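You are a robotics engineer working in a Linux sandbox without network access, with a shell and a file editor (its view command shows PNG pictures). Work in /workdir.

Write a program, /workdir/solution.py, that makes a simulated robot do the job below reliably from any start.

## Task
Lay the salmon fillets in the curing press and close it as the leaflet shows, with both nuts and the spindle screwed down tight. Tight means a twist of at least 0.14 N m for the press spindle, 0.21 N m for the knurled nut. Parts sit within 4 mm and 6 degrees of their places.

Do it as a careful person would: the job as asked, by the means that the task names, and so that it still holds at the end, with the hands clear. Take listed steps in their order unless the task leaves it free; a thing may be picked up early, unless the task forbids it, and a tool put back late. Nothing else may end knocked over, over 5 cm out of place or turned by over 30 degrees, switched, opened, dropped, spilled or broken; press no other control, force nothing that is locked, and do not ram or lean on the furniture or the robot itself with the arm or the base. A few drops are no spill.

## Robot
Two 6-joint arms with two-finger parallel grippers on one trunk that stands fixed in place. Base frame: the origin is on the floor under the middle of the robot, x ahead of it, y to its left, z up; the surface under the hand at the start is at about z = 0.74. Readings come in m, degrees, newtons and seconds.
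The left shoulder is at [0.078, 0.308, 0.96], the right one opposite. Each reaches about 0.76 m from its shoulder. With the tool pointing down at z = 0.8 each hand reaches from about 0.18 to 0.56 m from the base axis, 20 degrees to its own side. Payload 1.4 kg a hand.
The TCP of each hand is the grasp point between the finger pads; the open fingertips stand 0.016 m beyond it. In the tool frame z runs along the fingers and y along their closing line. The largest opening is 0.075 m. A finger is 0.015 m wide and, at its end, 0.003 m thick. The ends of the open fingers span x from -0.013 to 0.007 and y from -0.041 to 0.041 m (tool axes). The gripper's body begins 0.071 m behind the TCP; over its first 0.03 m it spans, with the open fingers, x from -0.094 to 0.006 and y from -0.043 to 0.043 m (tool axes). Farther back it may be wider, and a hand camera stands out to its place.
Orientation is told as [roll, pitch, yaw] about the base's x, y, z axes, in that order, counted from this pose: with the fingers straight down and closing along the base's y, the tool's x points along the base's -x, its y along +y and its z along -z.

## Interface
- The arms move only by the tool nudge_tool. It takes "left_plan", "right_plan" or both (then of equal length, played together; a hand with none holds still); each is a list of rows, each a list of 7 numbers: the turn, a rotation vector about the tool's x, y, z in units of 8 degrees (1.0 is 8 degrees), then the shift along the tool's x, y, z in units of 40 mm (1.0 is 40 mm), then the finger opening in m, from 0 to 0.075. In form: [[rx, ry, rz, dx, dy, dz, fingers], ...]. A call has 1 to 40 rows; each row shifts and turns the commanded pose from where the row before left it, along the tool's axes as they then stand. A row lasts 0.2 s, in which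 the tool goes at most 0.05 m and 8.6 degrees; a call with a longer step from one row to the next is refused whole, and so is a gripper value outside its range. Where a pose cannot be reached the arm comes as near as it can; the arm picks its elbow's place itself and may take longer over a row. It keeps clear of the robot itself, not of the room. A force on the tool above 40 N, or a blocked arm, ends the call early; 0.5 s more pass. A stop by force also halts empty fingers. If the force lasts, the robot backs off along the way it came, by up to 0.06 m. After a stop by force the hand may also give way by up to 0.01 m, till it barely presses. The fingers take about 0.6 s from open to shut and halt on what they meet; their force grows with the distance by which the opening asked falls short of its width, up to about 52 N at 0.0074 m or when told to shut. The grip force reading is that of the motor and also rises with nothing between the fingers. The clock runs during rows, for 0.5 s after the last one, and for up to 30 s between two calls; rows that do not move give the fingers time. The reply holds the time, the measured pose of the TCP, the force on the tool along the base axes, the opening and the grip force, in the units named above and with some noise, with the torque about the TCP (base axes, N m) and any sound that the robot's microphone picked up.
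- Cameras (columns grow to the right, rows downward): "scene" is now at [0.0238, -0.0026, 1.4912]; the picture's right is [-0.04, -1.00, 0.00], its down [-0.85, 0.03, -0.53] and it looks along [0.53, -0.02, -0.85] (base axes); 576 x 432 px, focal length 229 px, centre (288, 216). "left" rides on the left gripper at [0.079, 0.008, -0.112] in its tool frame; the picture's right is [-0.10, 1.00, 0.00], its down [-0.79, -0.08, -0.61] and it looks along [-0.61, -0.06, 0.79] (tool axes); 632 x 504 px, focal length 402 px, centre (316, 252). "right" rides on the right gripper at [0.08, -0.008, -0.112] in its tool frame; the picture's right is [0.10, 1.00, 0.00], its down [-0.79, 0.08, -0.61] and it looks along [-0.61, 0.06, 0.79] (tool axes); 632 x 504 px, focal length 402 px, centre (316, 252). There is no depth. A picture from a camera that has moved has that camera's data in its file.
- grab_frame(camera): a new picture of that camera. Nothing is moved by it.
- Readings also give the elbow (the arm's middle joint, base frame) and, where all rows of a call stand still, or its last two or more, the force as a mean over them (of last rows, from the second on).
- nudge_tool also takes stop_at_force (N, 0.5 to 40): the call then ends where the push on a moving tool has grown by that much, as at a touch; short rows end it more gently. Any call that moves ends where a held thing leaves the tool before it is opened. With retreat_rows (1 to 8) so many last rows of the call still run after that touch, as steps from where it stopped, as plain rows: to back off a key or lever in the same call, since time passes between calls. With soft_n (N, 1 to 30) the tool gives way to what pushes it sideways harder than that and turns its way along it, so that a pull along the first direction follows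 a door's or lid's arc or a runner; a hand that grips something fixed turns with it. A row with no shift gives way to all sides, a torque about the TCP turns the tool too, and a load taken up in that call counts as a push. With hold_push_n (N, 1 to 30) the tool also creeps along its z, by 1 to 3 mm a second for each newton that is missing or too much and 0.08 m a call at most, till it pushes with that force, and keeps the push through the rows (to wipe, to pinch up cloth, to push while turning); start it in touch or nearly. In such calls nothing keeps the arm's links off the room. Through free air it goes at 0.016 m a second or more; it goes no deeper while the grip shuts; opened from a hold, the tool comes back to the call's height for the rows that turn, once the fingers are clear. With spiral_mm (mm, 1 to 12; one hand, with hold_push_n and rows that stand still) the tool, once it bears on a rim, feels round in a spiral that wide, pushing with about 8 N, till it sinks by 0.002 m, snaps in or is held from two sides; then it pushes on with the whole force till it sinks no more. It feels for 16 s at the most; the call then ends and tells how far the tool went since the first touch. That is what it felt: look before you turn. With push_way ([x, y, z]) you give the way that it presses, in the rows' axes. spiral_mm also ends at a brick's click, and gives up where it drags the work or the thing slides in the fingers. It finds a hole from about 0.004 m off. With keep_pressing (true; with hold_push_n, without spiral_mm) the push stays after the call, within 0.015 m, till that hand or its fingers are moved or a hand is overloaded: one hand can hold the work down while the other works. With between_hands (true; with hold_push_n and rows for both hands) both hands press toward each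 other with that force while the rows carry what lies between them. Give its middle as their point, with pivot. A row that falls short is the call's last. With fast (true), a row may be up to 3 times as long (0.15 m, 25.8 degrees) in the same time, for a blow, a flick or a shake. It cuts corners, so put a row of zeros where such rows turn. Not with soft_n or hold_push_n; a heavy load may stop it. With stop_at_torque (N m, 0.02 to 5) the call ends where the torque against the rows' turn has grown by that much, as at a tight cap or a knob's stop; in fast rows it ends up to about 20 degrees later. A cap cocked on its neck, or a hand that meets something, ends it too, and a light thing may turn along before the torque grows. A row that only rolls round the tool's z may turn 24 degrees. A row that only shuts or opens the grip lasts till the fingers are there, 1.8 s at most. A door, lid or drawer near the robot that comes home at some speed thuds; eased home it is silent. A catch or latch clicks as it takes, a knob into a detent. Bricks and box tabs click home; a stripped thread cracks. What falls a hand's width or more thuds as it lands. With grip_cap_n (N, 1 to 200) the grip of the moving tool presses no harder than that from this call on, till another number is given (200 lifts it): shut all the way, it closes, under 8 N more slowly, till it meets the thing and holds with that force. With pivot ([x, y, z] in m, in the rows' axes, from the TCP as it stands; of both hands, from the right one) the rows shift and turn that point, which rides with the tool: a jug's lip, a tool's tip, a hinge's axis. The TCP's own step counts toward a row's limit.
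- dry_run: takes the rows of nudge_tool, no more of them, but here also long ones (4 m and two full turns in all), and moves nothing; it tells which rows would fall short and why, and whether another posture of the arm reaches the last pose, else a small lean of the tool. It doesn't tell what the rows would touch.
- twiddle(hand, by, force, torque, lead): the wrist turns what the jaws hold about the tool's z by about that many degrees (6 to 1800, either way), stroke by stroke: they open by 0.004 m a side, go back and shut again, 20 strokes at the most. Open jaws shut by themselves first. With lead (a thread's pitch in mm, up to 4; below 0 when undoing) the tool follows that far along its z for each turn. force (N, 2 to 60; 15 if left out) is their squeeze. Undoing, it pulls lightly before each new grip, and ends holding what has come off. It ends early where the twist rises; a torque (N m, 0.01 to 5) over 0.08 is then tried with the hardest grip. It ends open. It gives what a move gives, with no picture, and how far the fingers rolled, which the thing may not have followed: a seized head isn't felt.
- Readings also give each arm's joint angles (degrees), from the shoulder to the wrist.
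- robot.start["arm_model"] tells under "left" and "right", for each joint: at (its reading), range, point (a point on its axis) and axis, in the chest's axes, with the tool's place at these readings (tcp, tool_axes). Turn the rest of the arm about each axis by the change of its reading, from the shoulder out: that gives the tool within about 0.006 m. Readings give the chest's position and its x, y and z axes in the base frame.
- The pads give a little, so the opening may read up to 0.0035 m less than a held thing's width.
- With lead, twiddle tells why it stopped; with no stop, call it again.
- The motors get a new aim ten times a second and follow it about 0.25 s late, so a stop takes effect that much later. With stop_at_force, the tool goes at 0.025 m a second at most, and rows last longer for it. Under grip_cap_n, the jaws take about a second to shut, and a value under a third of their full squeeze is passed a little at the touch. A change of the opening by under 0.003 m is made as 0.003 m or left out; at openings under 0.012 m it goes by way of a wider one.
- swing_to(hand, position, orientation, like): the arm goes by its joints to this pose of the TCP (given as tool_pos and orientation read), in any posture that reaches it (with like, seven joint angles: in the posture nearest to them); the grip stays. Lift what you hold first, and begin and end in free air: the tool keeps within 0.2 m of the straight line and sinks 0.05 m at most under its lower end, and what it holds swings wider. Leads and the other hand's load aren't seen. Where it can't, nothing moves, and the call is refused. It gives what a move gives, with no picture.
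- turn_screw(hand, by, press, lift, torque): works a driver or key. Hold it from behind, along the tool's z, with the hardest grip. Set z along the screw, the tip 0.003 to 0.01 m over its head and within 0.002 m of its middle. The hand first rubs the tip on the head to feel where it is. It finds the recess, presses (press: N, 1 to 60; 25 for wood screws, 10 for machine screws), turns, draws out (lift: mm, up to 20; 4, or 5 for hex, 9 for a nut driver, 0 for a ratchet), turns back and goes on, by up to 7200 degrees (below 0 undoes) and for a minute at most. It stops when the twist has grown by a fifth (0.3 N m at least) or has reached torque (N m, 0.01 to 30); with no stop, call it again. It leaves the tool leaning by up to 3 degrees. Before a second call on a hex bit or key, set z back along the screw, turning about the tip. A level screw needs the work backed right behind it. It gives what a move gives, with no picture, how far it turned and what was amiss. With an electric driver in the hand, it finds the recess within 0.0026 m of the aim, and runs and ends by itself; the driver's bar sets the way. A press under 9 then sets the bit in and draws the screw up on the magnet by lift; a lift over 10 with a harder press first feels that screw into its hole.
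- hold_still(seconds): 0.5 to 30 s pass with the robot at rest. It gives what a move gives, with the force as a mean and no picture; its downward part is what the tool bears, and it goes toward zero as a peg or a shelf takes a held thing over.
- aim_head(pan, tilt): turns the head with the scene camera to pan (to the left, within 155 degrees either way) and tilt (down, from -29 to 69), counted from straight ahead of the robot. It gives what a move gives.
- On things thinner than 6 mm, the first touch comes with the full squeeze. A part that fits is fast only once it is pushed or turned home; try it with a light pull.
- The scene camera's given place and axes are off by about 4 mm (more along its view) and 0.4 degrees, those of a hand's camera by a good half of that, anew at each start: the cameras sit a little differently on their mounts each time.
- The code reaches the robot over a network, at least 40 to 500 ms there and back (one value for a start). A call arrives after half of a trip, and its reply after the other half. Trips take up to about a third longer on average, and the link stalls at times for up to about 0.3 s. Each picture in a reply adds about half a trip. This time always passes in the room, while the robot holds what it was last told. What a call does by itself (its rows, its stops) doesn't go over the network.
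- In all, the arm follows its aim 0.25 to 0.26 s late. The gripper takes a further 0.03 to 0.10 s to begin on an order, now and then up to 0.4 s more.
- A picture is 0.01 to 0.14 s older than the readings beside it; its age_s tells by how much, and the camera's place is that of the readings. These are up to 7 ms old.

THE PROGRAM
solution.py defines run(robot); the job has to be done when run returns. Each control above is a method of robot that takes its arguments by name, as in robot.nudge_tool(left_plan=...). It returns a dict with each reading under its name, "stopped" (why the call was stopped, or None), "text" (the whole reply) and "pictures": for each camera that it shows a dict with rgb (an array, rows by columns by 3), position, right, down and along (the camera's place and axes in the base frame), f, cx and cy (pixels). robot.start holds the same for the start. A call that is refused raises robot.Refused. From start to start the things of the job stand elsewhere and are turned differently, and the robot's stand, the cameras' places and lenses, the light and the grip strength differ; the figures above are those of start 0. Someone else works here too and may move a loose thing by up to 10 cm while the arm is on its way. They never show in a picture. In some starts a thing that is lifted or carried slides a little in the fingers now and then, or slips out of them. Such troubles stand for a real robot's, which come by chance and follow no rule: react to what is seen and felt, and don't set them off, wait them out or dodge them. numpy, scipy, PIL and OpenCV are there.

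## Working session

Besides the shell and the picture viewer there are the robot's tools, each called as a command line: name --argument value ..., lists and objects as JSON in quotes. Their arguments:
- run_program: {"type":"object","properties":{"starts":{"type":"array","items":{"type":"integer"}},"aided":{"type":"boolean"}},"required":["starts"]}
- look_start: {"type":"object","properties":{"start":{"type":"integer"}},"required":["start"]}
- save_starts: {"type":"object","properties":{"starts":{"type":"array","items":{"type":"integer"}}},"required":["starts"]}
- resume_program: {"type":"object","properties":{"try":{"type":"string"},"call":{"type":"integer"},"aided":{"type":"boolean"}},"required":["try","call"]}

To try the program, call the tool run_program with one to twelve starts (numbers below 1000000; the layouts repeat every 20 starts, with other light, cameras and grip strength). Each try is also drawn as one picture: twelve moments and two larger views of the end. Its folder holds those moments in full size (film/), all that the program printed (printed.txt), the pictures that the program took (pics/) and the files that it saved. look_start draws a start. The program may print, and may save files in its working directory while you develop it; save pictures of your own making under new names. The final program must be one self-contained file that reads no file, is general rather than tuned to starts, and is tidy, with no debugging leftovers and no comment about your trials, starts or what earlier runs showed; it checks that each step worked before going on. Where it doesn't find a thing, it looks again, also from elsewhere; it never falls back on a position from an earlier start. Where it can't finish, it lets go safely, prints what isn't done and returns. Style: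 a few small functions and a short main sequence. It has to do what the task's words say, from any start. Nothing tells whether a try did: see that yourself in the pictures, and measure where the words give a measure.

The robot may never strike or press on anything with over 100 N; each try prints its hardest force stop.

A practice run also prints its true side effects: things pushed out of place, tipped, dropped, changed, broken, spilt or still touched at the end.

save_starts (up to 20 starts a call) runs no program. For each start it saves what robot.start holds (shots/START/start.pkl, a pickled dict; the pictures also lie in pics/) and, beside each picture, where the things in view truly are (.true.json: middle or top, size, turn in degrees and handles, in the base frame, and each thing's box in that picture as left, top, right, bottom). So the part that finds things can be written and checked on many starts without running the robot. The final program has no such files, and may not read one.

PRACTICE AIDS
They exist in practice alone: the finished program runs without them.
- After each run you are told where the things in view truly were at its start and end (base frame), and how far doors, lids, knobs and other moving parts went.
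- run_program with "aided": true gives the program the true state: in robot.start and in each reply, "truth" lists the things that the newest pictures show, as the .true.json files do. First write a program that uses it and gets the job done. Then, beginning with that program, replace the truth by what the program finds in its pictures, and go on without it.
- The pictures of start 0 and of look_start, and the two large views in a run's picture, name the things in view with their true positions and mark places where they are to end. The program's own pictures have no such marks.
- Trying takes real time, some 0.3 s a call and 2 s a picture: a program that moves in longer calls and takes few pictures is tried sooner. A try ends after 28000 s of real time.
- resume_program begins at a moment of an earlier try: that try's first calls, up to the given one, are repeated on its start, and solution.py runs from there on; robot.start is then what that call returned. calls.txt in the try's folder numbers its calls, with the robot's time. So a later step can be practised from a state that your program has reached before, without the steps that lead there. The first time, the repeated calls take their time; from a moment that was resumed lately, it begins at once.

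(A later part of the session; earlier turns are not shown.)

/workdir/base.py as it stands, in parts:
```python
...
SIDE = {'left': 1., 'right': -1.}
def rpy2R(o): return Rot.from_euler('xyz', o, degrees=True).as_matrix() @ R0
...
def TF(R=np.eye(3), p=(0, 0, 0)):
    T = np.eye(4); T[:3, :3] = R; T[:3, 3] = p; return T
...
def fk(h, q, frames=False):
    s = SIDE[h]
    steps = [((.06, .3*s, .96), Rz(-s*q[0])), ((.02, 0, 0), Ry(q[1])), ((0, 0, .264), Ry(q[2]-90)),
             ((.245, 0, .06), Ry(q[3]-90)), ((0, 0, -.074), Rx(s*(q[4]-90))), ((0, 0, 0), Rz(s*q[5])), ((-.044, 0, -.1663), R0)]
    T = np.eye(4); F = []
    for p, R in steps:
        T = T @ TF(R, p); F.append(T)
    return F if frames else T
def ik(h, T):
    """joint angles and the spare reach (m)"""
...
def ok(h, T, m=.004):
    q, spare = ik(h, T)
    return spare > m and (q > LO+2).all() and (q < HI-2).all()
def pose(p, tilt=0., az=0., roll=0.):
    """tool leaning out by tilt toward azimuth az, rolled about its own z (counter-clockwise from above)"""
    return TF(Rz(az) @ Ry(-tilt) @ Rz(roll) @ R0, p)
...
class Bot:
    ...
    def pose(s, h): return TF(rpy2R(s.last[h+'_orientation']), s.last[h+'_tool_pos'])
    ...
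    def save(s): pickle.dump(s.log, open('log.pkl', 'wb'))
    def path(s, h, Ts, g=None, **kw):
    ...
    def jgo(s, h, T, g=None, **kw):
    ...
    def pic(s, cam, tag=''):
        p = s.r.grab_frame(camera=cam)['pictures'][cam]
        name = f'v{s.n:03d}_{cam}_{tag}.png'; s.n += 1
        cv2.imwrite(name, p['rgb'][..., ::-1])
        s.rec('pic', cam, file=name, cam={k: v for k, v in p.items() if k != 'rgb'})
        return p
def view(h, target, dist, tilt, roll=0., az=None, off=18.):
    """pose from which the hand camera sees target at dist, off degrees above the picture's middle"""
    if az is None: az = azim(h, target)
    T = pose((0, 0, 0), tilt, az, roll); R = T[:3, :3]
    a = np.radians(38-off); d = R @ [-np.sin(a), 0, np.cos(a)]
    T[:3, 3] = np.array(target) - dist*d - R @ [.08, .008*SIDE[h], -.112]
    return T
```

View /workdir/pics/a.png

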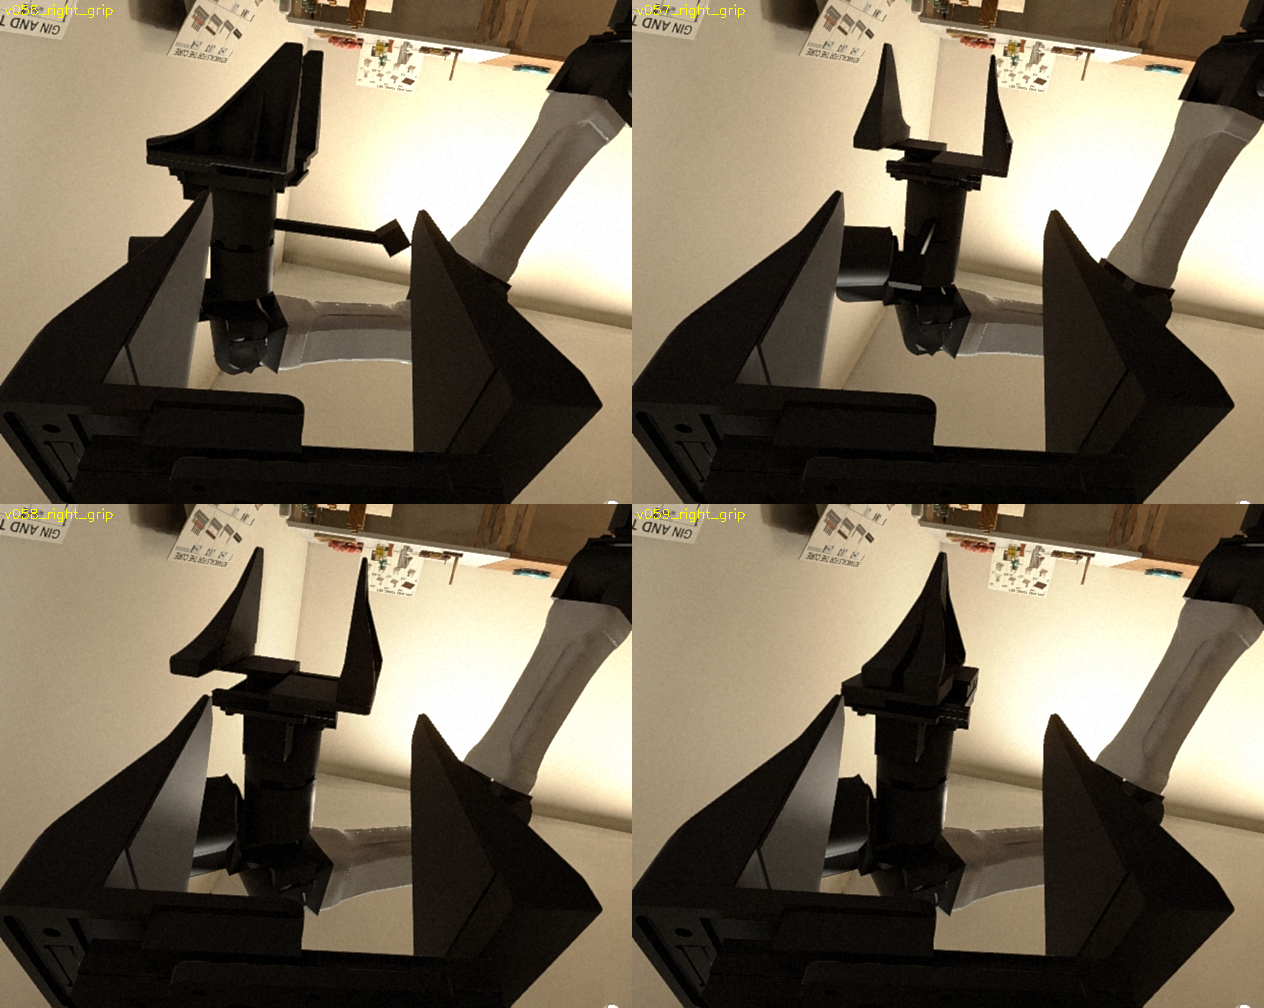

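```bash
cd /workdir && cat > t10.py <<'E'
from base import *
L=pickle.load(open('runs/006_start3/log.pkl','rb'))
for h in ('right',):
    M=[e for e in L if e['kind']=='move' and e['h']==h]
    for i,e in enumerate(M[9:140]):
        l=e['last']; qc=ik(h,e['cmd'][h])[0]; qr=ik(h,TF(rpy2R(l[h+'_orientation']),l[h+'_tool_pos']))[0]; j=np.array(l[h+'_joint angles'])[[0,1,3,4,5,6]]
        print(i,qc.round(1),(qr-qc).round(2),j, np.round(l[h+'_force'],1)) if i<100 else print(i,qc.round(0),(qr-qc).round(2))
print(l['text'])
E
python3 t10.py | cut -c1-150
```

```text
0 [ 8.  16.1 85.2 68.8 91.4  7.9] [-0.29 -0.17  0.19  0.67 -0.93 -1.36] [ 7.8 16.  85.4 69.4 90.5  6.6] [-4.4 -1.8 -1.9]
1 [ 8.  16.1 85.2 68.8 91.4  7.9] [-0.16 -0.06  0.04  0.55 -0.57 -0.54] [ 7.9 16.  85.4 69.2 90.8  7.4] [-4.9 -1.4 -2.4]
2 [ 8.  16.1 85.2 68.8 91.4  7.9] [-0.16 -0.06  0.04  0.55 -0.57 -0.54] [ 7.9 16.  85.4 69.2 90.8  7.4] [-4.8 -0.1 -3.3]
3 [ 8.  16.1 85.2 68.8 91.4  7.9] [-0.16 -0.06  0.04  0.55 -0.57 -0.54] [ 7.9 16.  85.4 69.2 90.8  7.4] [-4.8 -0.3 -1.4]
4 [ 8.  16.1 85.2 68.8 91.4  7.9] [-0.16 -0.06  0.04  0.55 -0.57 -0.54] [ 7.9 16.  85.4 69.2 90.8  7.4] [-4.  -1.6 -2.4]
5 [ 8.  16.1 85.2 68.8 91.4  7.9] [-0.16 -0.06  0.04  0.55 -0.57 -0.54] [ 7.9 16.  85.4 69.2 90.8  7.4] [-3.6 -1.6 -1.5]
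6 [ 8.3 16.1 85.2 68.8 91.4  7.9] [-0.12 -0.09  0.17  0.27 -0.41 -0.31] [ 8.2 16.  85.4 69.1 91.   7.6] [-2.7 -0.2 -0.7]
7 [ 8.6 16.1 85.2 68.8 91.4  7.9] [ 0.03 -0.11  0.15  0.33 -0.3  -0.26] [ 8.6 16.  85.4 69.1 91.1  7.7] [-3.6 -1.  -1.6]
8 [ 8.9 16.1 85.2 68.8 91.4  7.9] [ 0.   -0.12  0.16  0.31 -0.38 -0.19] [ 8.9 16.  85.4 69.1 91.   7.7] [-1.4 -0.9 -0.5]
9 [ 9.2 16.1 85.2 68.8 91.4  7.9] [ 0.03 -0.13  0.2   0.31 -0.2  -0.26] [ 9.3 16.  85.4 69.1 91.2  7.7] [-0.4 -0.3 -1.7]
10 [ 9.5 16.1 85.2 68.8 91.4  7.9] [-0.07 -0.09  0.16  0.3  -0.2  -0.26] [ 9.5 16.  85.4 69.1 91.2  7.6] [ 0.5 -1.2 -0.1]
11 [ 9.2 16.1 85.2 68.8 91.4  7.9] [ 0.06 -0.1   0.14  0.34 -0.19 -0.23] [ 9.3 15.9 85.4 69.1 91.2  7.7] [2.6 0.5 2.2]
12 [ 8.9 16.1 85.2 68.8 91.4  7.9] [ 0.02 -0.13  0.2   0.31 -0.2  -0.26] [ 9.  16.  85.4 69.1 91.2  7.7] [-1.8 -0.4 -0.5]
13 [ 8.6 16.1 85.2 68.8 91.4  7.9] [ 0.01 -0.09  0.12  0.35 -0.2  -0.27] [ 8.7 16.  85.4 69.1 91.2  7.7] [-2.4  0.3 -1.6]
14 [ 8.3 16.1 85.2 68.8 91.4  7.9] [ 0.04 -0.05  0.1   0.33 -0.2  -0.25] [ 8.4 16.  85.4 69.1 91.2  7.7] [-2.9 -0.2 -1.5]
15 [ 8.  16.1 85.2 68.8 91.4  7.9] [-0.   -0.1   0.11  0.37 -0.19 -0.19] [ 8.1 16.  85.4 69.1 91.2  7.7] [-3.1  0.2 -1.4]
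16 [ 7.7 16.1 85.2 68.8 91.4  7.9] [ 0.03 -0.13  0.2   0.31 -0.18 -0.16] [ 7.7 16.  85.4 69.1 91.2  7.7] [-3.4 -0.3 -1.6]
17 [ 7.4 16.1 85.2 68.8 91.4  7.9] [ 0.15 -0.07  0.07  0.38 -0.18 -0.14] [ 7.6 16.  85.4 69.1 91.2  7.8] [-4.2 -0.6 -1.6]
18 [ 7.7 16.1 85.2 68.8 91.4  7.9] [ 0.01 -0.14  0.11  0.3  -0.17 -0.18] [ 7.7 16.  85.3 69.1 91.2  7.7] [-2.3 -0.5 -2.7]
19 [ 8.  16.1 85.2 68.8 91.4  7.9] [-0.1  -0.17  0.2   0.25 -0.17 -0.19] [ 8.  16.  85.3 69.1 91.2  7.8] [-2.1 -1.5 -0.2]
20 [ 8.  16.4 85.2 68.8 91.4  7.9] [-0.1  -0.03 -0.1   0.4  -0.21 -0.19] [ 7.9 16.4 85.1 69.1 91.2  7.7] [-5.3 -0.1 -1.7]
21 [ 8.  16.7 85.2 68.8 91.4  7.9] [-0.01 -0.12 -0.04  0.35 -0.13 -0.09] [ 8.  16.6 85.1 69.2 91.2  7.7] [-4.7 -1.8 -1.5]
22 [ 8.  17.  85.2 68.8 91.4  7.9] [-0.05 -0.19  0.03  0.34 -0.19 -0.22] [ 8.  16.8 85.3 69.1 91.2  7.7] [-3.8 -0.5 -0.5]
23 [ 8.  17.3 85.2 68.8 91.4  7.9] [-0.16 -0.21  0.06  0.24 -0.22 -0.22] [ 7.9 17.1 85.3 69.1 91.2  7.7] [-0.9 -0.2  0.5]
24 [ 8.  17.6 85.2 68.8 91.4  7.9] [-0.13 -0.22 -0.    0.31 -0.15 -0.19] [ 7.9 17.4 85.2 69.  91.2  7.7] [-1.1  0.1  2. ]
25 [ 8.  17.3 85.2 68.8 91.4  7.9] [-0.23  0.08 -0.07  0.27 -0.24 -0.2 ] [ 7.8 17.4 85.1 69.1 91.2  7.7] [-4.8 -0.8 -2. ]
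26 [ 8.  17.  85.2 68.8 91.4  7.9] [-0.09  0.24 -0.05  0.29 -0.22 -0.15] [ 8.  17.3 85.2 69.  91.2  7.7] [-1.4  0.2 -2. ]
27 [ 8.  16.7 85.2 68.8 91.4  7.9] [-0.11  0.59 -0.56  0.26 -0.16 -0.18] [ 7.9 17.3 84.7 69.  91.2  7.7] [3.6 0.  0.2]
28 [ 8.  16.4 85.2 68.8 91.4  7.9] [-0.05  0.37 -0.4   0.21 -0.19 -0.13] [ 8.  16.8 84.8 69.  91.2  7.7] [4.6 0.5 0.9]
29 [ 8.  16.1 85.2 68.8 91.4  7.9] [-0.07  0.22 -0.12  0.18 -0.17 -0.16] [ 8.  16.4 85.1 68.9 91.2  7.7] [4.3 0.  0.7]
30 [ 8.  15.8 85.2 68.8 91.4  7.9] [-0.07  0.22 -0.1   0.16 -0.13 -0.16] [ 8.  16.1 85.1 68.9 91.2  7.7] [ 2.   0.8 -0.8]
31 [ 8.  15.5 85.2 68.8 91.4  7.9] [-0.1   0.37 -0.16  0.16 -0.21 -0.21] [ 8.  15.9 85.1 68.9 91.2  7.7] [ 1.5 -0.4 -0.5]
32 [ 8.  15.8 85.2 68.8 91.4  7.9] [-0.12  0.07 -0.08  0.09 -0.21 -0.22] [ 7.9 15.9 85.1 68.9 91.2  7.7] [ 2.  -0.1  1.3]
33 [ 8.  16.1 85.2 68.8 91.4  7.9] [-0.16 -0.14 -0.11  0.22 -0.23 -0.16] [ 7.9 15.9 85.2 68.9 91.2  7.7] [2.4 0.4 0.6]
34 [ 8.  16.1 85.5 68.8 91.4  7.9] [-0.14  0.   -0.16  0.14 -0.16 -0.13] [ 7.9 16.2 85.3 69.  91.2  7.7] [-3.8  0.6 -1.5]
35 [ 8.  16.1 85.8 68.8 91.4  7.9] [-0.09 -0.   -0.11  0.19 -0.23 -0.17] [ 8.  16.1 85.7 68.9 91.2  7.7] [ 1.6 -0.7  2. ]
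36 [ 8.  16.1 86.1 68.8 91.4  7.9] [-0.1  -0.02 -0.04  0.15 -0.17 -0.17] [ 7.9 16.1 86.1 68.9 91.2  7.7] [ 1.9 -0.2  0.6]
37 [ 8.  16.1 86.4 68.8 91.4  7.9] [-0.18 -0.09  0.17  0.1  -0.23 -0.24] [ 7.9 16.1 86.5 68.9 91.2  7.7] [ 1.5 -0.2  0.7]
38 [ 8.  16.1 86.7 68.8 91.4  7.9] [-0.07  0.06 -0.13  0.17 -0.15 -0.14] [ 7.9 16.1 86.6 68.9 91.2  7.7] [ 0.  -0.2  1.9]
39 [ 8.  16.1 86.4 68.8 91.4  7.9] [-0.17  0.07  0.01  0.2  -0.25 -0.24] [ 7.9 16.2 86.4 69.  91.2  7.7] [-4.9 -0.9 -2.1]
40 [ 8.  16.1 86.1 68.8 91.4  7.9] [-0.1   0.1   0.01  0.17 -0.2  -0.17] [ 8.  16.2 86.1 69.  91.2  7.7] [-4.2 -0.3 -1.7]
41 [ 8.  16.1 85.8 68.8 91.4  7.9] [-0.05  0.19 -0.36  0.26 -0.12 -0.13] [ 8.  16.3 85.5 69.  91.2  7.7] [-4.2 -0.4 -1.9]
42 [ 8.  16.1 85.5 68.8 91.4  7.9] [-0.07  0.06  0.04  0.08 -0.2  -0.16] [ 8.  16.2 85.5 68.9 91.2  7.7] [4.1 0.9 1.6]
43 [ 8.  16.1 85.2 68.8 91.4  7.9] [-0.11  0.21 -0.25  0.22 -0.16 -0.2 ] [ 7.9 16.2 85.  69.  91.2  7.7] [-3.3 -0.3 -2.6]
44 [ 8.  16.1 84.9 68.8 91.4  7.9] [-0.11  0.09  0.16  0.13 -0.15 -0.21] [ 7.9 16.2 85.1 68.9 91.2  7.7] [3.8 0.8 1.1]
45 [ 8.  16.1 84.6 68.8 91.4  7.9] [-0.06  0.24 -0.25  0.19 -0.17 -0.17] [ 8.  16.3 84.4 69.  91.2  7.7] [-4.3 -1.5 -2.1]
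46 [ 8.  16.1 84.9 68.8 91.4  7.9] [-0.01  0.16 -0.04  0.17 -0.12 -0.11] [ 8.  16.2 84.9 68.9 91.2  7.7] [ 3.5 -0.3  2.1]
47 [ 8.  16.1 85.2 68.8 91.4  7.9] [-0.07  0.18 -0.16  0.26 -0.17 -0.16] [ 8.  16.2 85.2 68.9 91.2  7.7] [ 0.7  0.1 -0.4]
48 [ 8.  16.1 85.2 69.6 91.4  7.9] [-0.08  0.16 -0.09 -0.49 -0.18 -0.17] [ 7.9 16.2 85.2 69.  91.2  7.7] [3.  0.3 2.2]
49 [ 8.  16.1 85.2 70.4 91.4  7.9] [ 0.16  0.11  0.03 -0.64 -0.07 -0.11] [ 8.2 16.2 85.2 69.8 91.3  7.7] [-0.8  0.  -1.6]
50 [ 8.  16.1 85.2 71.2 91.4  7.9] [ 0.1   0.27 -0.54 -0.02 -0.12 -0.15] [ 8.1 16.3 84.8 71.1 91.3  7.7] [-4.5 -0.2 -2. ]
51 [ 8.  16.1 85.2 72.  91.4  7.9] [-0.04  0.14 -0.15 -0.59 -0.19 -0.19] [ 8.  16.2 85.1 71.4 91.2  7.8] [ 0.3 -0.3 -0.6]
52 [ 8.  16.1 85.2 72.8 91.4  7.9] [ 0.14 -0.06  0.24 -0.86 -0.09 -0.19] [ 8.1 16.1 85.4 71.9 91.3  7.7] [4.6 0.6 1.5]
53 [ 8.  16.1 85.2 72.  91.4  7.9] [ 0.04  0.03  0.12 -0.04 -0.18 -0.1 ] [ 8.1 16.2 85.3 72.  91.2  7.8] [-3.8 -0.6 -1.9]
54 [ 8.  16.1 85.2 71.2 91.4  7.9] [ 0.02  0.07  0.02  0.32 -0.11 -0.12] [ 8.  16.1 85.3 71.4 91.2  7.7] [1.7 0.1 0.6]
55 [ 8.  16.1 85.2 70.4 91.4  7.9] [-0.06  0.11 -0.26  0.95 -0.17 -0.21] [ 8.  16.2 85.  71.2 91.2  7.7] [-3.1 -0.5 -2.2]
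56 [ 8.  16.1 85.2 69.6 91.4  7.9] [ 0.05  0.08 -0.2   0.52 -0.09 -0.12] [ 8.  16.2 85.1 70.  91.2  7.7] [1.5 0.  1.9]
57 [ 8.  16.1 85.2 68.8 91.4  7.9] [-0.05  0.1  -0.21  0.8  -0.14 -0.23] [ 8.  16.2 85.  69.5 91.2  7.7] [-2.5 -1.2 -2. ]
58 [ 8.  16.1 85.2 68.  91.4  7.9] [ 0.08 -0.04  0.19  0.22 -0.16 -0.13] [ 8.1 16.1 85.4 68.2 91.2  7.7] [3.7 0.2 2.6]
59 [ 8.  16.1 85.2 67.2 91.4  7.9] [-0.02  0.02  0.13  0.52 -0.1  -0.14] [ 8.  16.2 85.3 67.7 91.2  7.8] [-1.9 -0.7 -1.1]
60 [ 8.  16.1 85.2 68.  91.4  7.9] [-0.05  0.06  0.1  -0.2  -0.22 -0.17] [ 8.  16.2 85.4 67.7 91.2  7.7] [-1.  -1.1 -1.4]
61 [ 8.  16.1 85.2 68.8 91.4  7.9] [ 0.12  0.01 -0.12 -0.2  -0.09 -0.19] [ 8.1 16.2 85.1 68.6 91.3  7.7] [-1.8  0.1 -0.1]
62 [ 8.  16.1 85.2 68.8 92.2  7.9] [ 0.08 -0.02  0.16 -0.17 -0.31 -0.12] [ 8.1 16.1 85.4 68.5 91.9  7.8] [3.8 0.  1.6]
63 [ 8.  16.1 85.2 68.8 93.   7.9] [-0.02  0.09 -0.05 -0.09 -0.5  -0.12] [ 8.  16.1 85.3 68.6 92.5  7.8] [-3.  -0.2 -3. ]
64 [ 8.  16.1 85.2 68.8 93.8  7.9] [-0.14  0.09 -0.05 -0.12 -0.7  -0.13] [ 7.9 16.1 85.3 68.6 93.1  7.8] [-0.6 -0.3 -0.3]
65 [ 8.  16.1 85.2 68.8 94.6  7.9] [ 0.   -0.01  0.13 -0.23 -0.37 -0.09] [ 8.  16.1 85.3 68.6 94.2  7.8] [-2.  -0.6 -1.1]
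66 [ 8.  16.1 85.2 68.8 95.4  7.9] [-0.03 -0.09  0.2  -0.25 -0.57 -0.12] [ 8.  16.1 85.3 68.6 94.8  7.8] [-1.9  0.1 -0.9]
67 [ 8.  16.1 85.2 68.8 94.6  7.9] [ 0.12 -0.02  0.11 -0.24  0.12 -0.17] [ 8.1 16.1 85.3 68.6 94.7  7.7] [-1.5 -0.8 -1.5]
68 [ 8.  16.1 85.2 68.8 93.8  7.9] [-0.15  0.23 -0.3  -0.18  0.21 -0.24] [ 7.9 16.3 84.9 68.6 94.   7.7] [-5.  -0.7 -2.7]
69 [ 8.  16.1 85.2 68.8 93.   7.9] [ 0.04  0.24 -0.31 -0.17  0.42 -0.16] [ 8.  16.3 85.  68.6 93.4  7.8] [ 0.5 -0.1  2.1]
70 [ 8.  16.1 85.2 68.8 92.2  7.9] [-0.01  0.15 -0.14 -0.21  0.62 -0.11] [ 8.  16.3 85.  68.6 92.8  7.7] [2.6 0.4 1.8]
71 [ 8.  16.1 85.2 68.8 91.4  7.9] [-0.14  0.25 -0.25 -0.07  0.19 -0.14] [ 7.9 16.3 85.1 68.6 91.6  7.7] [-2.4 -0.6 -2.9]
72 [ 8.  16.1 85.2 68.8 90.6  7.9] [-0.03  0.32 -0.43 -0.04  0.4  -0.13] [ 8.  16.4 84.9 68.6 91.   7.8] [-4.5 -1.2 -1.9]
73 [ 8.  16.1 85.2 68.8 89.8  7.9] [ 0.08  0.2  -0.23 -0.21  0.6  -0.13] [ 8.1 16.3 84.9 68.6 90.4  7.8] [-2.3 -1.  -1.4]
74 [ 8.  16.1 85.2 68.8 90.6  7.9] [-0.09  0.15  0.09 -0.17 -0.15 -0.19] [ 7.9 16.3 85.3 68.6 90.5  7.7] [-1.7  0.  -3.1]
75 [ 8.  16.1 85.2 68.8 91.4  7.9] [-0.03  0.18 -0.02 -0.21 -0.42 -0.13] [ 8.  16.3 85.1 68.6 91.   7.8] [-1.2  0.4 -0.8]
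76 [ 8.  16.1 85.2 68.8 91.4  8.7] [-0.03  0.15  0.08 -0.2  -0.43 -0.33] [ 8.  16.3 85.3 68.6 91.   8.3] [5.1 0.7 1.6]
77 [ 8.  16.1 85.2 68.8 91.4  9.5] [-0.03  0.19  0.01 -0.17 -0.44 -0.65] [ 8.  16.3 85.2 68.6 91.   8.8] [ 1.7 -0.1  0.1]
78 [ 8.  16.1 85.2 68.8 91.4 10.3] [-0.05  0.18  0.03 -0.17 -0.35 -0.37] [ 7.9 16.3 85.2 68.6 91.   9.9] [ 0.5 -0.1 -0.6]
79 [ 8.  16.1 85.2 68.8 91.4 11.1] [-0.1   0.2  -0.   -0.18 -0.38 -0.74] [ 7.9 16.3 85.2 68.6 91.  10.4] [ 0.8  0.4 -0.1]
80 [ 8.  16.1 85.2 68.8 91.4 11.9] [ 0.02  0.15  0.06 -0.21 -0.36 -0.33] [ 8.  16.3 85.2 68.6 91.  11.6] [ 0.  -0.2 -0.1]
81 [ 8.  16.1 85.2 68.8 91.4 11.1] [-0.04  0.17  0.05 -0.21 -0.39  0.31] [ 8.  16.3 85.2 68.6 91.  11.4] [-0.3 -0.8 -0.5]
82 [ 8.  16.1 85.2 68.8 91.4 10.3] [ 0.06  0.2  -0.14 -0.15 -0.36  0.62] [ 8.1 16.3 85.1 68.6 91.  10.9] [-3.2 -0.3 -2.7]
83 [ 8.  16.1 85.2 68.8 91.4  9.5] [-0.    0.21 -0.13 -0.14 -0.31  0.56] [ 8.  16.3 85.1 68.6 91.  10.1] [-1.7  0.9 -1.4]
84 [ 8.  16.1 85.2 68.8 91.4  8.7] [ 0.02  0.22 -0.15 -0.13 -0.33  0.7 ] [ 8.  16.3 85.1 68.6 91.   9.4] [-0.5 -0.9 -0.5]
85 [ 8.  16.1 85.2 68.8 91.4  7.9] [-0.06  0.15  0.04 -0.15 -0.43  0.43] [ 8.  16.3 85.3 68.6 91.   8.4] [3.7 0.5 2.1]
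86 [ 8.  16.1 85.2 68.8 91.4  7.1] [-0.08  0.2  -0.14 -0.11 -0.38  0.33] [ 8.  16.3 85.1 68.6 91.   7.4] [-2.8 -0.3 -2.1]
87 [ 8.  16.1 85.2 68.8 91.4  6.3] [-0.04  0.18 -0.07 -0.16 -0.39  0.48] [ 8.  16.3 85.2 68.6 91.   6.8] [-0.1 -0.7  1. ]
88 [ 8.  16.1 85.2 68.8 91.4  7.1] [ 0.07  0.21 -0.11 -0.12 -0.18 -0.21] [ 8.1 16.3 85.1 68.6 91.2  6.9] [-1.5 -1.1 -1.5]
89 [ 8.  16.1 85.2 68.8 91.4  7.9] [ 0.    0.19 -0.09 -0.14 -0.28 -0.49] [ 8.  16.3 85.2 68.6 91.2  7.4] [-0.4 -0.3 -0.5]
90 [30.  18.1 87.6 56.4 75.2 12.5] [-0.15 -0.27  0.1   0.75  0.9  -0.66] [29.8 17.9 87.6 57.2 76.1 11.9] [-1.9 -0.1  0.3]
91 [30.  18.1 87.6 56.4 75.2 12.5] [-0.1  -0.16 -0.04  0.51  0.65 -0.61] [29.9 17.9 87.6 56.9 75.9 12. ] [-1.4 -0.8  0.2]
92 [ 10.3  38.3  60.8  72.6  86.4 -68.6] [-0.11 -0.24  0.39 -1.04 -0.71  2.29] [ 10.2  38.1  61.1  71.6  85.7 -66.3] [-6.8 -1.4 -1.5]
93 [ 10.3  38.3  60.8  72.6  86.4 -68.6] [-0.06 -0.04  0.13 -0.59 -0.32  0.55] [ 10.3  38.2  61.   72.   86.  -68. ] [-6.  -0.4 -0.6]
94 [42.5 42.  46.7 75.9 94.5 54.1] [-0.05 -0.23  0.48 -0.86 -0.68 -2.3 ] [42.5 41.7 47.2 75.  93.9 51.9] [-5.7 -4.9 -3.1]
95 [42.5 42.  46.7 75.9 94.5 54.1] [-0.05 -0.33  0.64 -0.9  -0.44 -0.24] [42.5 41.7 47.2 75.1 94.1 53.9] [-5.1 -4.6 -3.2]
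96 [42.5 27.  46.7 75.9 94.5 54.1] [-0.22  0.35  0.23 -0.98 -0.46 -0.35] [42.3 27.3 46.9 75.  94.1 53.8] [ 1.  -0.1 -2.2]
97 [  7.9 -19.8 120.   39.   78.7   5.9] [-0.6   0.05 -0.08  1.86  0.51  1.23] [  7.3 -19.6 119.9  40.9  79.2   7.1] [1.3 0.1 2.5]
98 [  7.9  -4.8 120.   39.   78.7   5.9] [ 0.07 -0.08 -0.34  0.7   0.01  0.12] [  7.9  -4.8 119.6  39.8  78.7   5.9] [-0.7 -0.9  1.6]
99 [  7.9  -4.8 120.   39.   78.7   5.9] [ 0.04  0.3  -0.46  0.74 -0.04  0.11] [  7.9  -4.4 119.5  39.8  78.7   5.9] [-3.6 -0.6 -1.8]
100 [  8. -20. 120.  39.  79.   6.] [ 0.01  0.22  0.23 -0.36  0.    0.03]
101 [  9.   1.  85.  62.  87. -64.] [-0.2  -0.04  0.29 -1.4  -0.74  1.84]
102 [  9.  16.  85.  62.  87. -64.] [-0.31 -0.1   0.21  0.13 -0.38  0.26]
103 [  9.  16.  85.  62.  87. -64.] [-0.34  0.12  0.1   0.17 -0.37  0.11]
104 [  9.   1.  85.  62.  87. -64.] [-0.25  0.21  0.96 -0.99 -0.42  0.03]
105 [ 16.  17.  82.  54.  95. -55.] [-0.18 -0.55  1.66  0.06 -1.26 -1.06]
106 [ 16.  32.  82.  54.  95. -55.] [-0.07 -0.18  0.45  0.24 -0.42 -0.45]
107 [ 16.  32.  82.  54.  95. -55.] [-0.06 -0.16  0.46  0.13 -0.36 -0.45]
108 [ 16.  17.  82.  54.  95. -55.] [ 0.02  0.31  0.51 -0.99 -0.32 -0.42]
109 [ 14.  28.  62.  68.  91. -67.] [ 0.01 -0.64  1.37 -2.65  0.76  1.52]
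110 [ 14.  43.  62.  68.  91. -67.] [ 0.1  -0.28 -0.06  0.23  0.23  0.47]
111 [ 14.  43.  62.  68.  91. -67.] [ 0.15 -0.06 -0.14  0.22  0.27  0.41]
112 [ 14.  28.  62.  68.  91. -67.] [-0.06  0.14  0.4  -0.62  0.09  0.27]
113 [ 56.  -3. 102.  36. 108. 108.] [-0.34  0.44 -0.2   0.89 -0.96 -2.27]
114 [ 56.  12. 102.  36. 108. 108.] [ 0.12  0.21 -0.25  0.54  0.21 -0.44]
115 [ 56.  12. 102.  36. 108. 108.] [ 0.14  0.27 -0.3   0.52  0.14 -0.38]
116 [ 22.  21.  84.  56.  73. -75.] [-0.12 -0.18  0.   -0.66  0.87  2.03]
117 [ 22.  21.  84.  56.  73. -75.] [-0.19 -0.13 -0.03 -0.55  0.34  0.32]
118 [17. 35. 59. 81. 92. -9.] [-0.06  0.09 -0.26 -0.49 -0.82 -1.24]
119 [17. 35. 59. 81. 92. -9.] [-0.06  0.22 -0.34 -0.16 -0.48 -0.45]
120 [ 38.   5. 107.  36.  93. -82.] [-0.13  0.65 -0.6   1.57 -0.62  1.52]
121 [ 38.   5. 107.  36.  93. -82.] [-0.07  0.55 -0.3   0.63 -0.46  0.37]
122 [36. 35. 63. 64. 85. 70.] [ 0.01  0.04  0.07 -0.84  0.42 -1.96]
123 [36. 35. 63. 64. 85. 70.] [-0.02 -0.04  0.22 -0.59  0.31 -0.78]
124 [36. 20. 63. 64. 85. 70.] [ 0.29  0.06  0.97 -1.34  0.03 -0.09]
125 [-4. 16. 80. 57. 61. -5.] [ 0.01  0.41 -0.46  0.92  1.33  1.82]
126 [-4. 31. 80. 57. 61. -5.] [-0.09 -0.08 -0.14  0.74  0.26  0.37]
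127 [-4. 31. 80. 57. 61. -5.] [-0.07  0.06 -0.15  0.7   0.27  0.39]
128 [-4. 16. 80. 57. 61. -5.] [-0.11  0.79 -0.44 -0.47  0.34  0.33]
129 [  6.   3. 102.  38.  76. -83.] [-0.1   0.35  0.1   0.62 -0.58  1.72]
130 [  6.  18. 102.  38.  76. -83.] [-0.22 -0.41  0.49  0.45 -0.19  0.25]
time: 566.2
left_tool_pos: [0.2801, 0.4313, 1.0288]
left_orientation: [0.0, -9.5, 0.4]
left_force: [2.6, 0.3, 1.0]
left_wrist_torque: [0.01, 0.03, 0.06]
left_width: 0.0747
left_grasp_force: 0.0
left_joint angles: [-29.1, -1.7, 0.0, 94.2, 79.2, 85.5, -28.3]
left_elbow: [0.071, 0.306, 1.2239]
right_tool_pos: [0.485, -0.2562, 0.9129]
right_orientation: [-20.6, -16.2, 94.5]
right_force: [-1.5, 0.7, 0.5]
right_wrist_torque: [0.01, 0.08, -0.03]
right_width: 0.0751
right_grasp_force: 0.0
right_joint angles: [5.9, 17.3, 0.0, 102.2, 38.8, 75.3, -82.8]
right_elbow: [0.1581, -0.2901, 1.2119]
right joints allow a turn about the tool's z of: [210.0, -30.0]
chest position: [-0.0002, 0.0001, 0.96]
chest axes: [[1.0, 0.0, 0.0], [0.0, 1.0, 0.0], [0.0, 0.0, 1.0]]
head pan, tilt: [0.1, 53.9]
```

```bash
cd /workdir && cat > t10.py <<'E'
from base import *
def axes(h,q):
    F=fk(h,q,True); s=SIDE[h]; A=np.array([-s*F[0][:3,2],F[1][:3,1],F[2][:3,1],F[3][:3,1],s*F[4][:3,0],s*F[5][:3,2]]); P=np.array([f[:3,3] for f in F[:6]]); return A,P,F[6][:3,3]
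for run in ('006_start3','006_start23'):
  L=pickle.load(open(f'runs/{run}/log.pkl','rb'))
  for h in ('right','left'):
    M=[e for e in L if e['kind']=='move' and e['h']==h]; E=[];TT=[]
    for i,e in enumerate(M[11:93]):
        l=e['last']; qc=ik(h,e['cmd'][h])[0]; qr=ik(h,TF(rpy2R(l[h+'_orientation']),l[h+'_tool_pos']))[0]
        A,P,t=axes(h,qr); tau=np.cross(A,t-P)@l[h+'_force']+A@l[h+'_wrist_torque']; E.append(np.radians(qr-qc)); TT.append(tau)
    E=np.array(E);TT=np.array(TT)
    print(run,h,'k',np.array([np.polyfit(E[:,j],TT[:,j],1)[0] for j in range(6)]).round(1),'corr',np.array([np.corrcoef(E[:,j],TT[:,j])[0,1] for j in range(6)]).round(2),'sd tau',TT.std(0).round(2),'max',abs(TT).max(0).round(2))
    if h=='right' and run=='006_start3':
        for a,b in list(zip(np.degrees(E),TT))[18:60]: print(a.round(2),b.round(2))
E
python3 t10.py | cut -c1-220
```

```text
006_start3 right k [  4.    5.7 -21.6  45.    6.    3.8] corr [ 0.04  0.03 -0.07  0.34  0.26  0.34] sd tau [0.17 0.45 1.01 0.7  0.09 0.04] max [0.42 1.01 1.98 1.31 0.25 0.12]
[-0.1  -0.03 -0.1   0.4  -0.21 -0.19] [ 0.26  0.48  1.69  1.31 -0.1  -0.04]
[-0.01 -0.12 -0.04  0.35 -0.13 -0.09] [-0.38  0.44  1.56  1.23  0.25 -0.08]
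[-0.05 -0.19  0.03  0.34 -0.19 -0.22] [ 0.04  0.2   1.13  1.03 -0.01 -0.04]
[-0.16 -0.21  0.06  0.24 -0.22 -0.22] [ 0.02 -0.12  0.15  0.28  0.03 -0.05]
[-0.13 -0.22 -0.    0.31 -0.15 -0.19] [ 0.08 -0.62 -0.19  0.32 -0.03  0.01]
[-0.23  0.08 -0.07  0.27 -0.24 -0.2 ] [-0.03  0.6   1.67  1.19  0.02 -0.05]
[-0.09  0.24 -0.05  0.29 -0.22 -0.15] [ 0.16  0.62  0.81  0.31 -0.08 -0.01]
[-0.11  0.59 -0.56  0.26 -0.16 -0.18] [-0.19  0.01 -0.87 -0.85  0.07  0.01]
[-0.05  0.37 -0.4   0.21 -0.19 -0.13] [-0.04 -0.2  -1.31 -1.12 -0.02  0.01]
[-0.07  0.22 -0.12  0.18 -0.17 -0.16] [-0.18 -0.15 -1.17 -1.04  0.08 -0.03]
[-0.07  0.22 -0.1   0.16 -0.13 -0.16] [ 0.16  0.29 -0.3  -0.53 -0.12  0.05]
[-0.1   0.37 -0.16  0.16 -0.21 -0.21] [-0.17  0.16 -0.24 -0.38  0.08 -0.05]
[-0.12  0.07 -0.08  0.09 -0.21 -0.22] [-0.14 -0.35 -0.76 -0.45  0.04  0.01]
[-0.16 -0.14 -0.11  0.22 -0.23 -0.16] [ 0.05 -0.09 -0.67 -0.55 -0.03 -0.01]
[-0.14  0.   -0.16  0.14 -0.16 -0.13] [ 0.41  0.41  1.23  0.89 -0.16  0.  ]
[-0.09 -0.   -0.11  0.19 -0.23 -0.17] [-0.34 -0.56 -0.79 -0.3   0.12 -0.01]
[-0.1  -0.02 -0.04  0.15 -0.17 -0.17] [-0.15 -0.12 -0.55 -0.41  0.08 -0.02]
[-0.18 -0.09  0.17  0.1  -0.23 -0.24] [-0.12 -0.12 -0.44 -0.27  0.05 -0.03]
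[-0.07  0.06 -0.13  0.17 -0.15 -0.14] [-0.08 -0.54 -0.4   0.08  0.02  0.  ]
[-0.17  0.07  0.01  0.2  -0.25 -0.24] [-0.05  0.61  1.72  1.21  0.06 -0.05]
[-0.1   0.1   0.01  0.17 -0.2  -0.17] [ 0.12  0.51  1.45  1.05 -0.07 -0.02]
[-0.05  0.19 -0.36  0.26 -0.12 -0.13] [ 0.08  0.53  1.46  1.02 -0.07 -0.02]
[-0.07  0.06  0.04  0.08 -0.2  -0.16] [ 0.1  -0.41 -1.36 -0.99 -0.03  0.03]
[-0.11  0.21 -0.25  0.22 -0.16 -0.2 ] [ 0.06  0.8   1.44  0.82 -0.01 -0.01]
[-0.11  0.09  0.16  0.13 -0.15 -0.21] [ 0.1  -0.29 -1.19 -0.95 -0.03  0.01]
[-0.06  0.24 -0.25  0.19 -0.17 -0.17] [-0.27  0.58  1.56  1.09  0.13 -0.09]
[-0.01  0.16 -0.04  0.17 -0.12 -0.11] [-0.28 -0.58 -1.29 -0.8   0.13 -0.02]
[-0.07  0.18 -0.16  0.26 -0.17 -0.16] [-0.01  0.17 -0.04 -0.14 -0.    0.01]
[-0.08  0.16 -0.09 -0.49 -0.18 -0.17] [-0.02 -0.7  -1.31 -0.78 -0.01 -0.01]
[ 0.16  0.11  0.03 -0.64 -0.07 -0.11] [ 0.06  0.43  0.51  0.12 -0.04 -0.01]
[ 0.1   0.27 -0.54 -0.02 -0.12 -0.15] [ 0.19  0.51  1.5   1.05 -0.11 -0.03]
[-0.04  0.14 -0.15 -0.59 -0.19 -0.19] [-0.04  0.13  0.02 -0.14  0.08 -0.08]
[ 0.14 -0.06  0.24 -0.86 -0.09 -0.19] [-0.02 -0.43 -1.5  -1.17 -0.06  0.02]
[ 0.04  0.03  0.12 -0.04 -0.18 -0.1 ] [ 0.03  0.48  1.31  0.87 -0.02 -0.06]
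[ 0.02  0.07  0.02  0.32 -0.11 -0.12] [-0.02 -0.11 -0.49 -0.36 -0.02 -0.02]
[-0.06  0.11 -0.26  0.95 -0.17 -0.21] [-0.02  0.65  1.28  0.76 -0.04 -0.  ]
[ 0.05  0.08 -0.2   0.52 -0.09 -0.12] [-0.05 -0.52 -0.75 -0.29  0.01 -0.02]
[-0.05  0.1  -0.21  0.8  -0.14 -0.23] [-0.28  0.61  1.13  0.65  0.13 -0.05]
[ 0.08 -0.04  0.19  0.22 -0.16 -0.13] [-0.08 -0.7  -1.44 -0.83  0.01 -0.03]
[-0.02  0.02  0.13  0.52 -0.1  -0.14] [-0.14  0.36  0.78  0.52  0.06 -0.03]
[-0.05  0.06  0.1  -0.2  -0.22 -0.17] [-0.3   0.45  0.64  0.3   0.12 -0.07]
[ 0.12  0.01 -0.12 -0.2  -0.09 -0.19] [ 0.13 -0.02  0.42  0.42 -0.08  0.01]
006_start3 left k [ 18.9  27.7 -54.6  61.7  -2.8   3.2] corr [ 0.15  0.18 -0.19  0.43 -0.09  0.26] sd tau [0.19 0.43 0.97 0.67 0.09 0.04] max [0.67 0.89 2.01 1.37 0.32 0.12]
006_start23 right k [ -2.  -12.2  28.6  41.8   6.1   4.3] corr [-0.02 -0.14  0.19  0.29  0.25  0.31] sd tau [0.21 0.41 0.99 0.72 0.1  0.04] max [0.47 1.28 1.88 1.37 0.22 0.12]
006_start23 left k [   4.4   41.3 -100.6   33.     3.5    4.6] corr [ 0.04  0.34 -0.38  0.23  0.14  0.49] sd tau [0.19 0.43 1.04 0.73 0.1  0.04] max [0.52 0.95 2.   1.34 0.25 0.11]
```

```bash
cd /workdir
cat > main0.py <<'E'
def still(b,h,n=4): b.path(h,[b.cmd[h]]*n)
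def views(h):
    s=SIDE[h]; B=(.5,.03,.77)
    return [view(h,B,.40,15,0),view(h,B,.36,22,60),view(h,B,.36,22,-60),view(h,(.44,.32*s,.75),.42,0,0),view(h,(.68,.25*s,.75),.44,20,0)]
def run(robot):
    b = Bot(robot); truth=[]
    try:
        for h in SIDE:
            s=SIDE[h]
            b.jgo(h, pose([.55,.30*s,1.1], 60)); still(b,h); b.pic(h,'fing')
            b.jgo(h, pose([.22,.48*s,1.03], 10, az=48*s))
        b.last=robot.aim_head(pan=0,tilt=54)
        b.pic('scene','top')
        for h in SIDE:
            s=SIDE[h]
            for T in views(h):
                b.jgo(h,T); still(b,h,5); b.pic(h,'cal')
            b.jgo(h, pose([.22,.48*s,1.03], 10, az=48*s))
    finally: b.save()
E
sed -i "s/p = s.r.grab_frame(camera=cam)\['pictures'\]\[cam\]/r = s.r.grab_frame(camera=cam); p = r['pictures'][cam]/; s/s.rec('pic', cam, file=name,/s.rec('pic', cam, file=name, truth=r.get('truth'),/" base.py
cat base.py main0.py > solution.py; python3 -c "
from solution import *
for h in SIDE:
  for T in views(h)+[pose([.22,.48*SIDE[h],1.03], 10, az=48*SIDE[h])]: print(T[:3,3],ik(h,T),ok(h,T))
import pickle
print(np.array([[*pickle.load(open(f'shots/{s}/start.pkl','rb'))[h+'_tool_pos']] for h in SIDE for s in range(20)]).reshape(2,20,3).transpose(1,0,2).reshape(20,6))
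"
```

```text
[0.3908 0.0876 1.0102] (array([32.7024, 23.834 , 67.9839, 73.185 , 90.3022,  1.1278]), np.float64(0.0566927946259716)) True
[0.3946 0.0462 0.9743] (array([32.0291, 16.7675, 88.675 , 52.5583, 90.1852, 60.4584]), np.float64(0.10638172823576003)) True
[0.4227 0.1166 0.9691] (array([ 32.2851,  13.9696,  93.43  ,  50.6021,  90.2811, -59.3043]), np.float64(0.11974935819671978)) True
[0.3769 0.3087 1.0327] (array([-1.7429, 21.7953, 66.3631, 91.8416, 90.    ,  1.2699]), np.float64(0.053413104918500764)) False
[0.5106 0.2556 1.0092] (array([ 5.6591, 34.7551, 52.1518, 73.0962, 90.3586,  0.9852]), np.float64(0.02868646362537891)) True
[0.22 0.48 1.03] (array([-48.3457,  -5.3261,  97.3222,  78.004 ,  89.94  ,  -0.3405]), np.float64(0.13120000741532278)) True
[ 0.3967 -0.0375  1.0102] (array([37.945 , 33.5725, 53.1944, 78.2357, 90.2782,  1.0385]), np.float64(0.03025005429941413)) True
[ 0.4311 -0.0634  0.9691] (array([ 37.5564,  21.5662,  83.4066,  53.0286,  90.2572, -59.3635]), np.float64(0.09239449554443263)) True
[0.3965 0.0041 0.9743] (array([37.3235, 24.5934, 77.9583, 55.4489, 90.1699, 60.4206]), np.float64(0.07887118031377116)) True
[ 0.3769 -0.3087  1.0327] (array([-1.7429, 21.7953, 66.3631, 91.8416, 90.    ,  1.2699]), np.float64(0.053413104918500764)) False
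[ 0.5106 -0.2556  1.0092] (array([ 5.6591, 34.7551, 52.1518, 73.0962, 90.3586,  0.9852]), np.float64(0.02868646362537891)) True
[ 0.22 -0.48  1.03] (array([-48.3457,  -5.3261,  97.3222,  78.004 ,  89.94  ,  -0.3405]), np.float64(0.13120000741532278)) True
[[ 0.2848  0.4235  1.0141  0.337  -0.2052  0.9674]
 [ 0.3043  0.1358  1.0162  0.2487 -0.4732  0.9674]
 [ 0.3082  0.3672  0.9691  0.1788 -0.5278  0.9675]
 [ 0.2829  0.4289  0.9977  0.2331 -0.4915  0.9674]
 [ 0.3206  0.093   0.9679  0.3349 -0.2091  0.9678]
 [ 0.3071  0.1313  0.9674  0.3086 -0.1268  0.9678]
 [ 0.2819  0.4278  0.9928  0.2814 -0.1794  1.0013]
 [ 0.2687  0.0585  0.9675  0.3407 -0.2706  1.    ]
 [ 0.258   0.4598  0.9927  0.2987 -0.1496  0.9675]
 [ 0.3207  0.0928  0.9679  0.3388 -0.2024  0.9675]
 [ 0.2791  0.4288  0.9675  0.2878 -0.1698  1.0273]
 [ 0.297   0.3986  0.9662  0.3058 -0.2496  0.9671]
 [ 0.2693  0.4467  0.9926  0.2503 -0.4745  0.9915]
 [ 0.3161  0.1078  0.9676  0.2404 -0.4834  0.9671]
 [ 0.3045  0.38    0.9646  0.3062 -0.2503  1.0275]
 [ 0.2989  0.3915  0.9648  0.3227 -0.228   1.0014]
 [ 0.2745  0.4377  1.0112  0.2963 -0.1552  1.0024]
 [ 0.297   0.3973  0.9628  0.3024 -0.2543  0.9672]
 [ 0.3101  0.3616  0.9634  0.2901 -0.3046  1.0027]
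 [ 0.268   0.0588  1.0108  0.3557 -0.2548  0.9676]]
```

```bash
cd /workdir && sed -i 's/view(h,(.44,.32\*s,.75),.42,0,0)/view(h,(.44,.32*s,.75),.40,6,0,off=14)/' main0.py && cat base.py main0.py > solution.py; python3 -c "
from solution import *
print([ok(h,T) for h in SIDE for T in views(h)])"
```

```text
[np.True_, np.True_, np.True_, np.True_, np.True_, np.True_, np.True_, np.True_, np.True_, np.True_]
```

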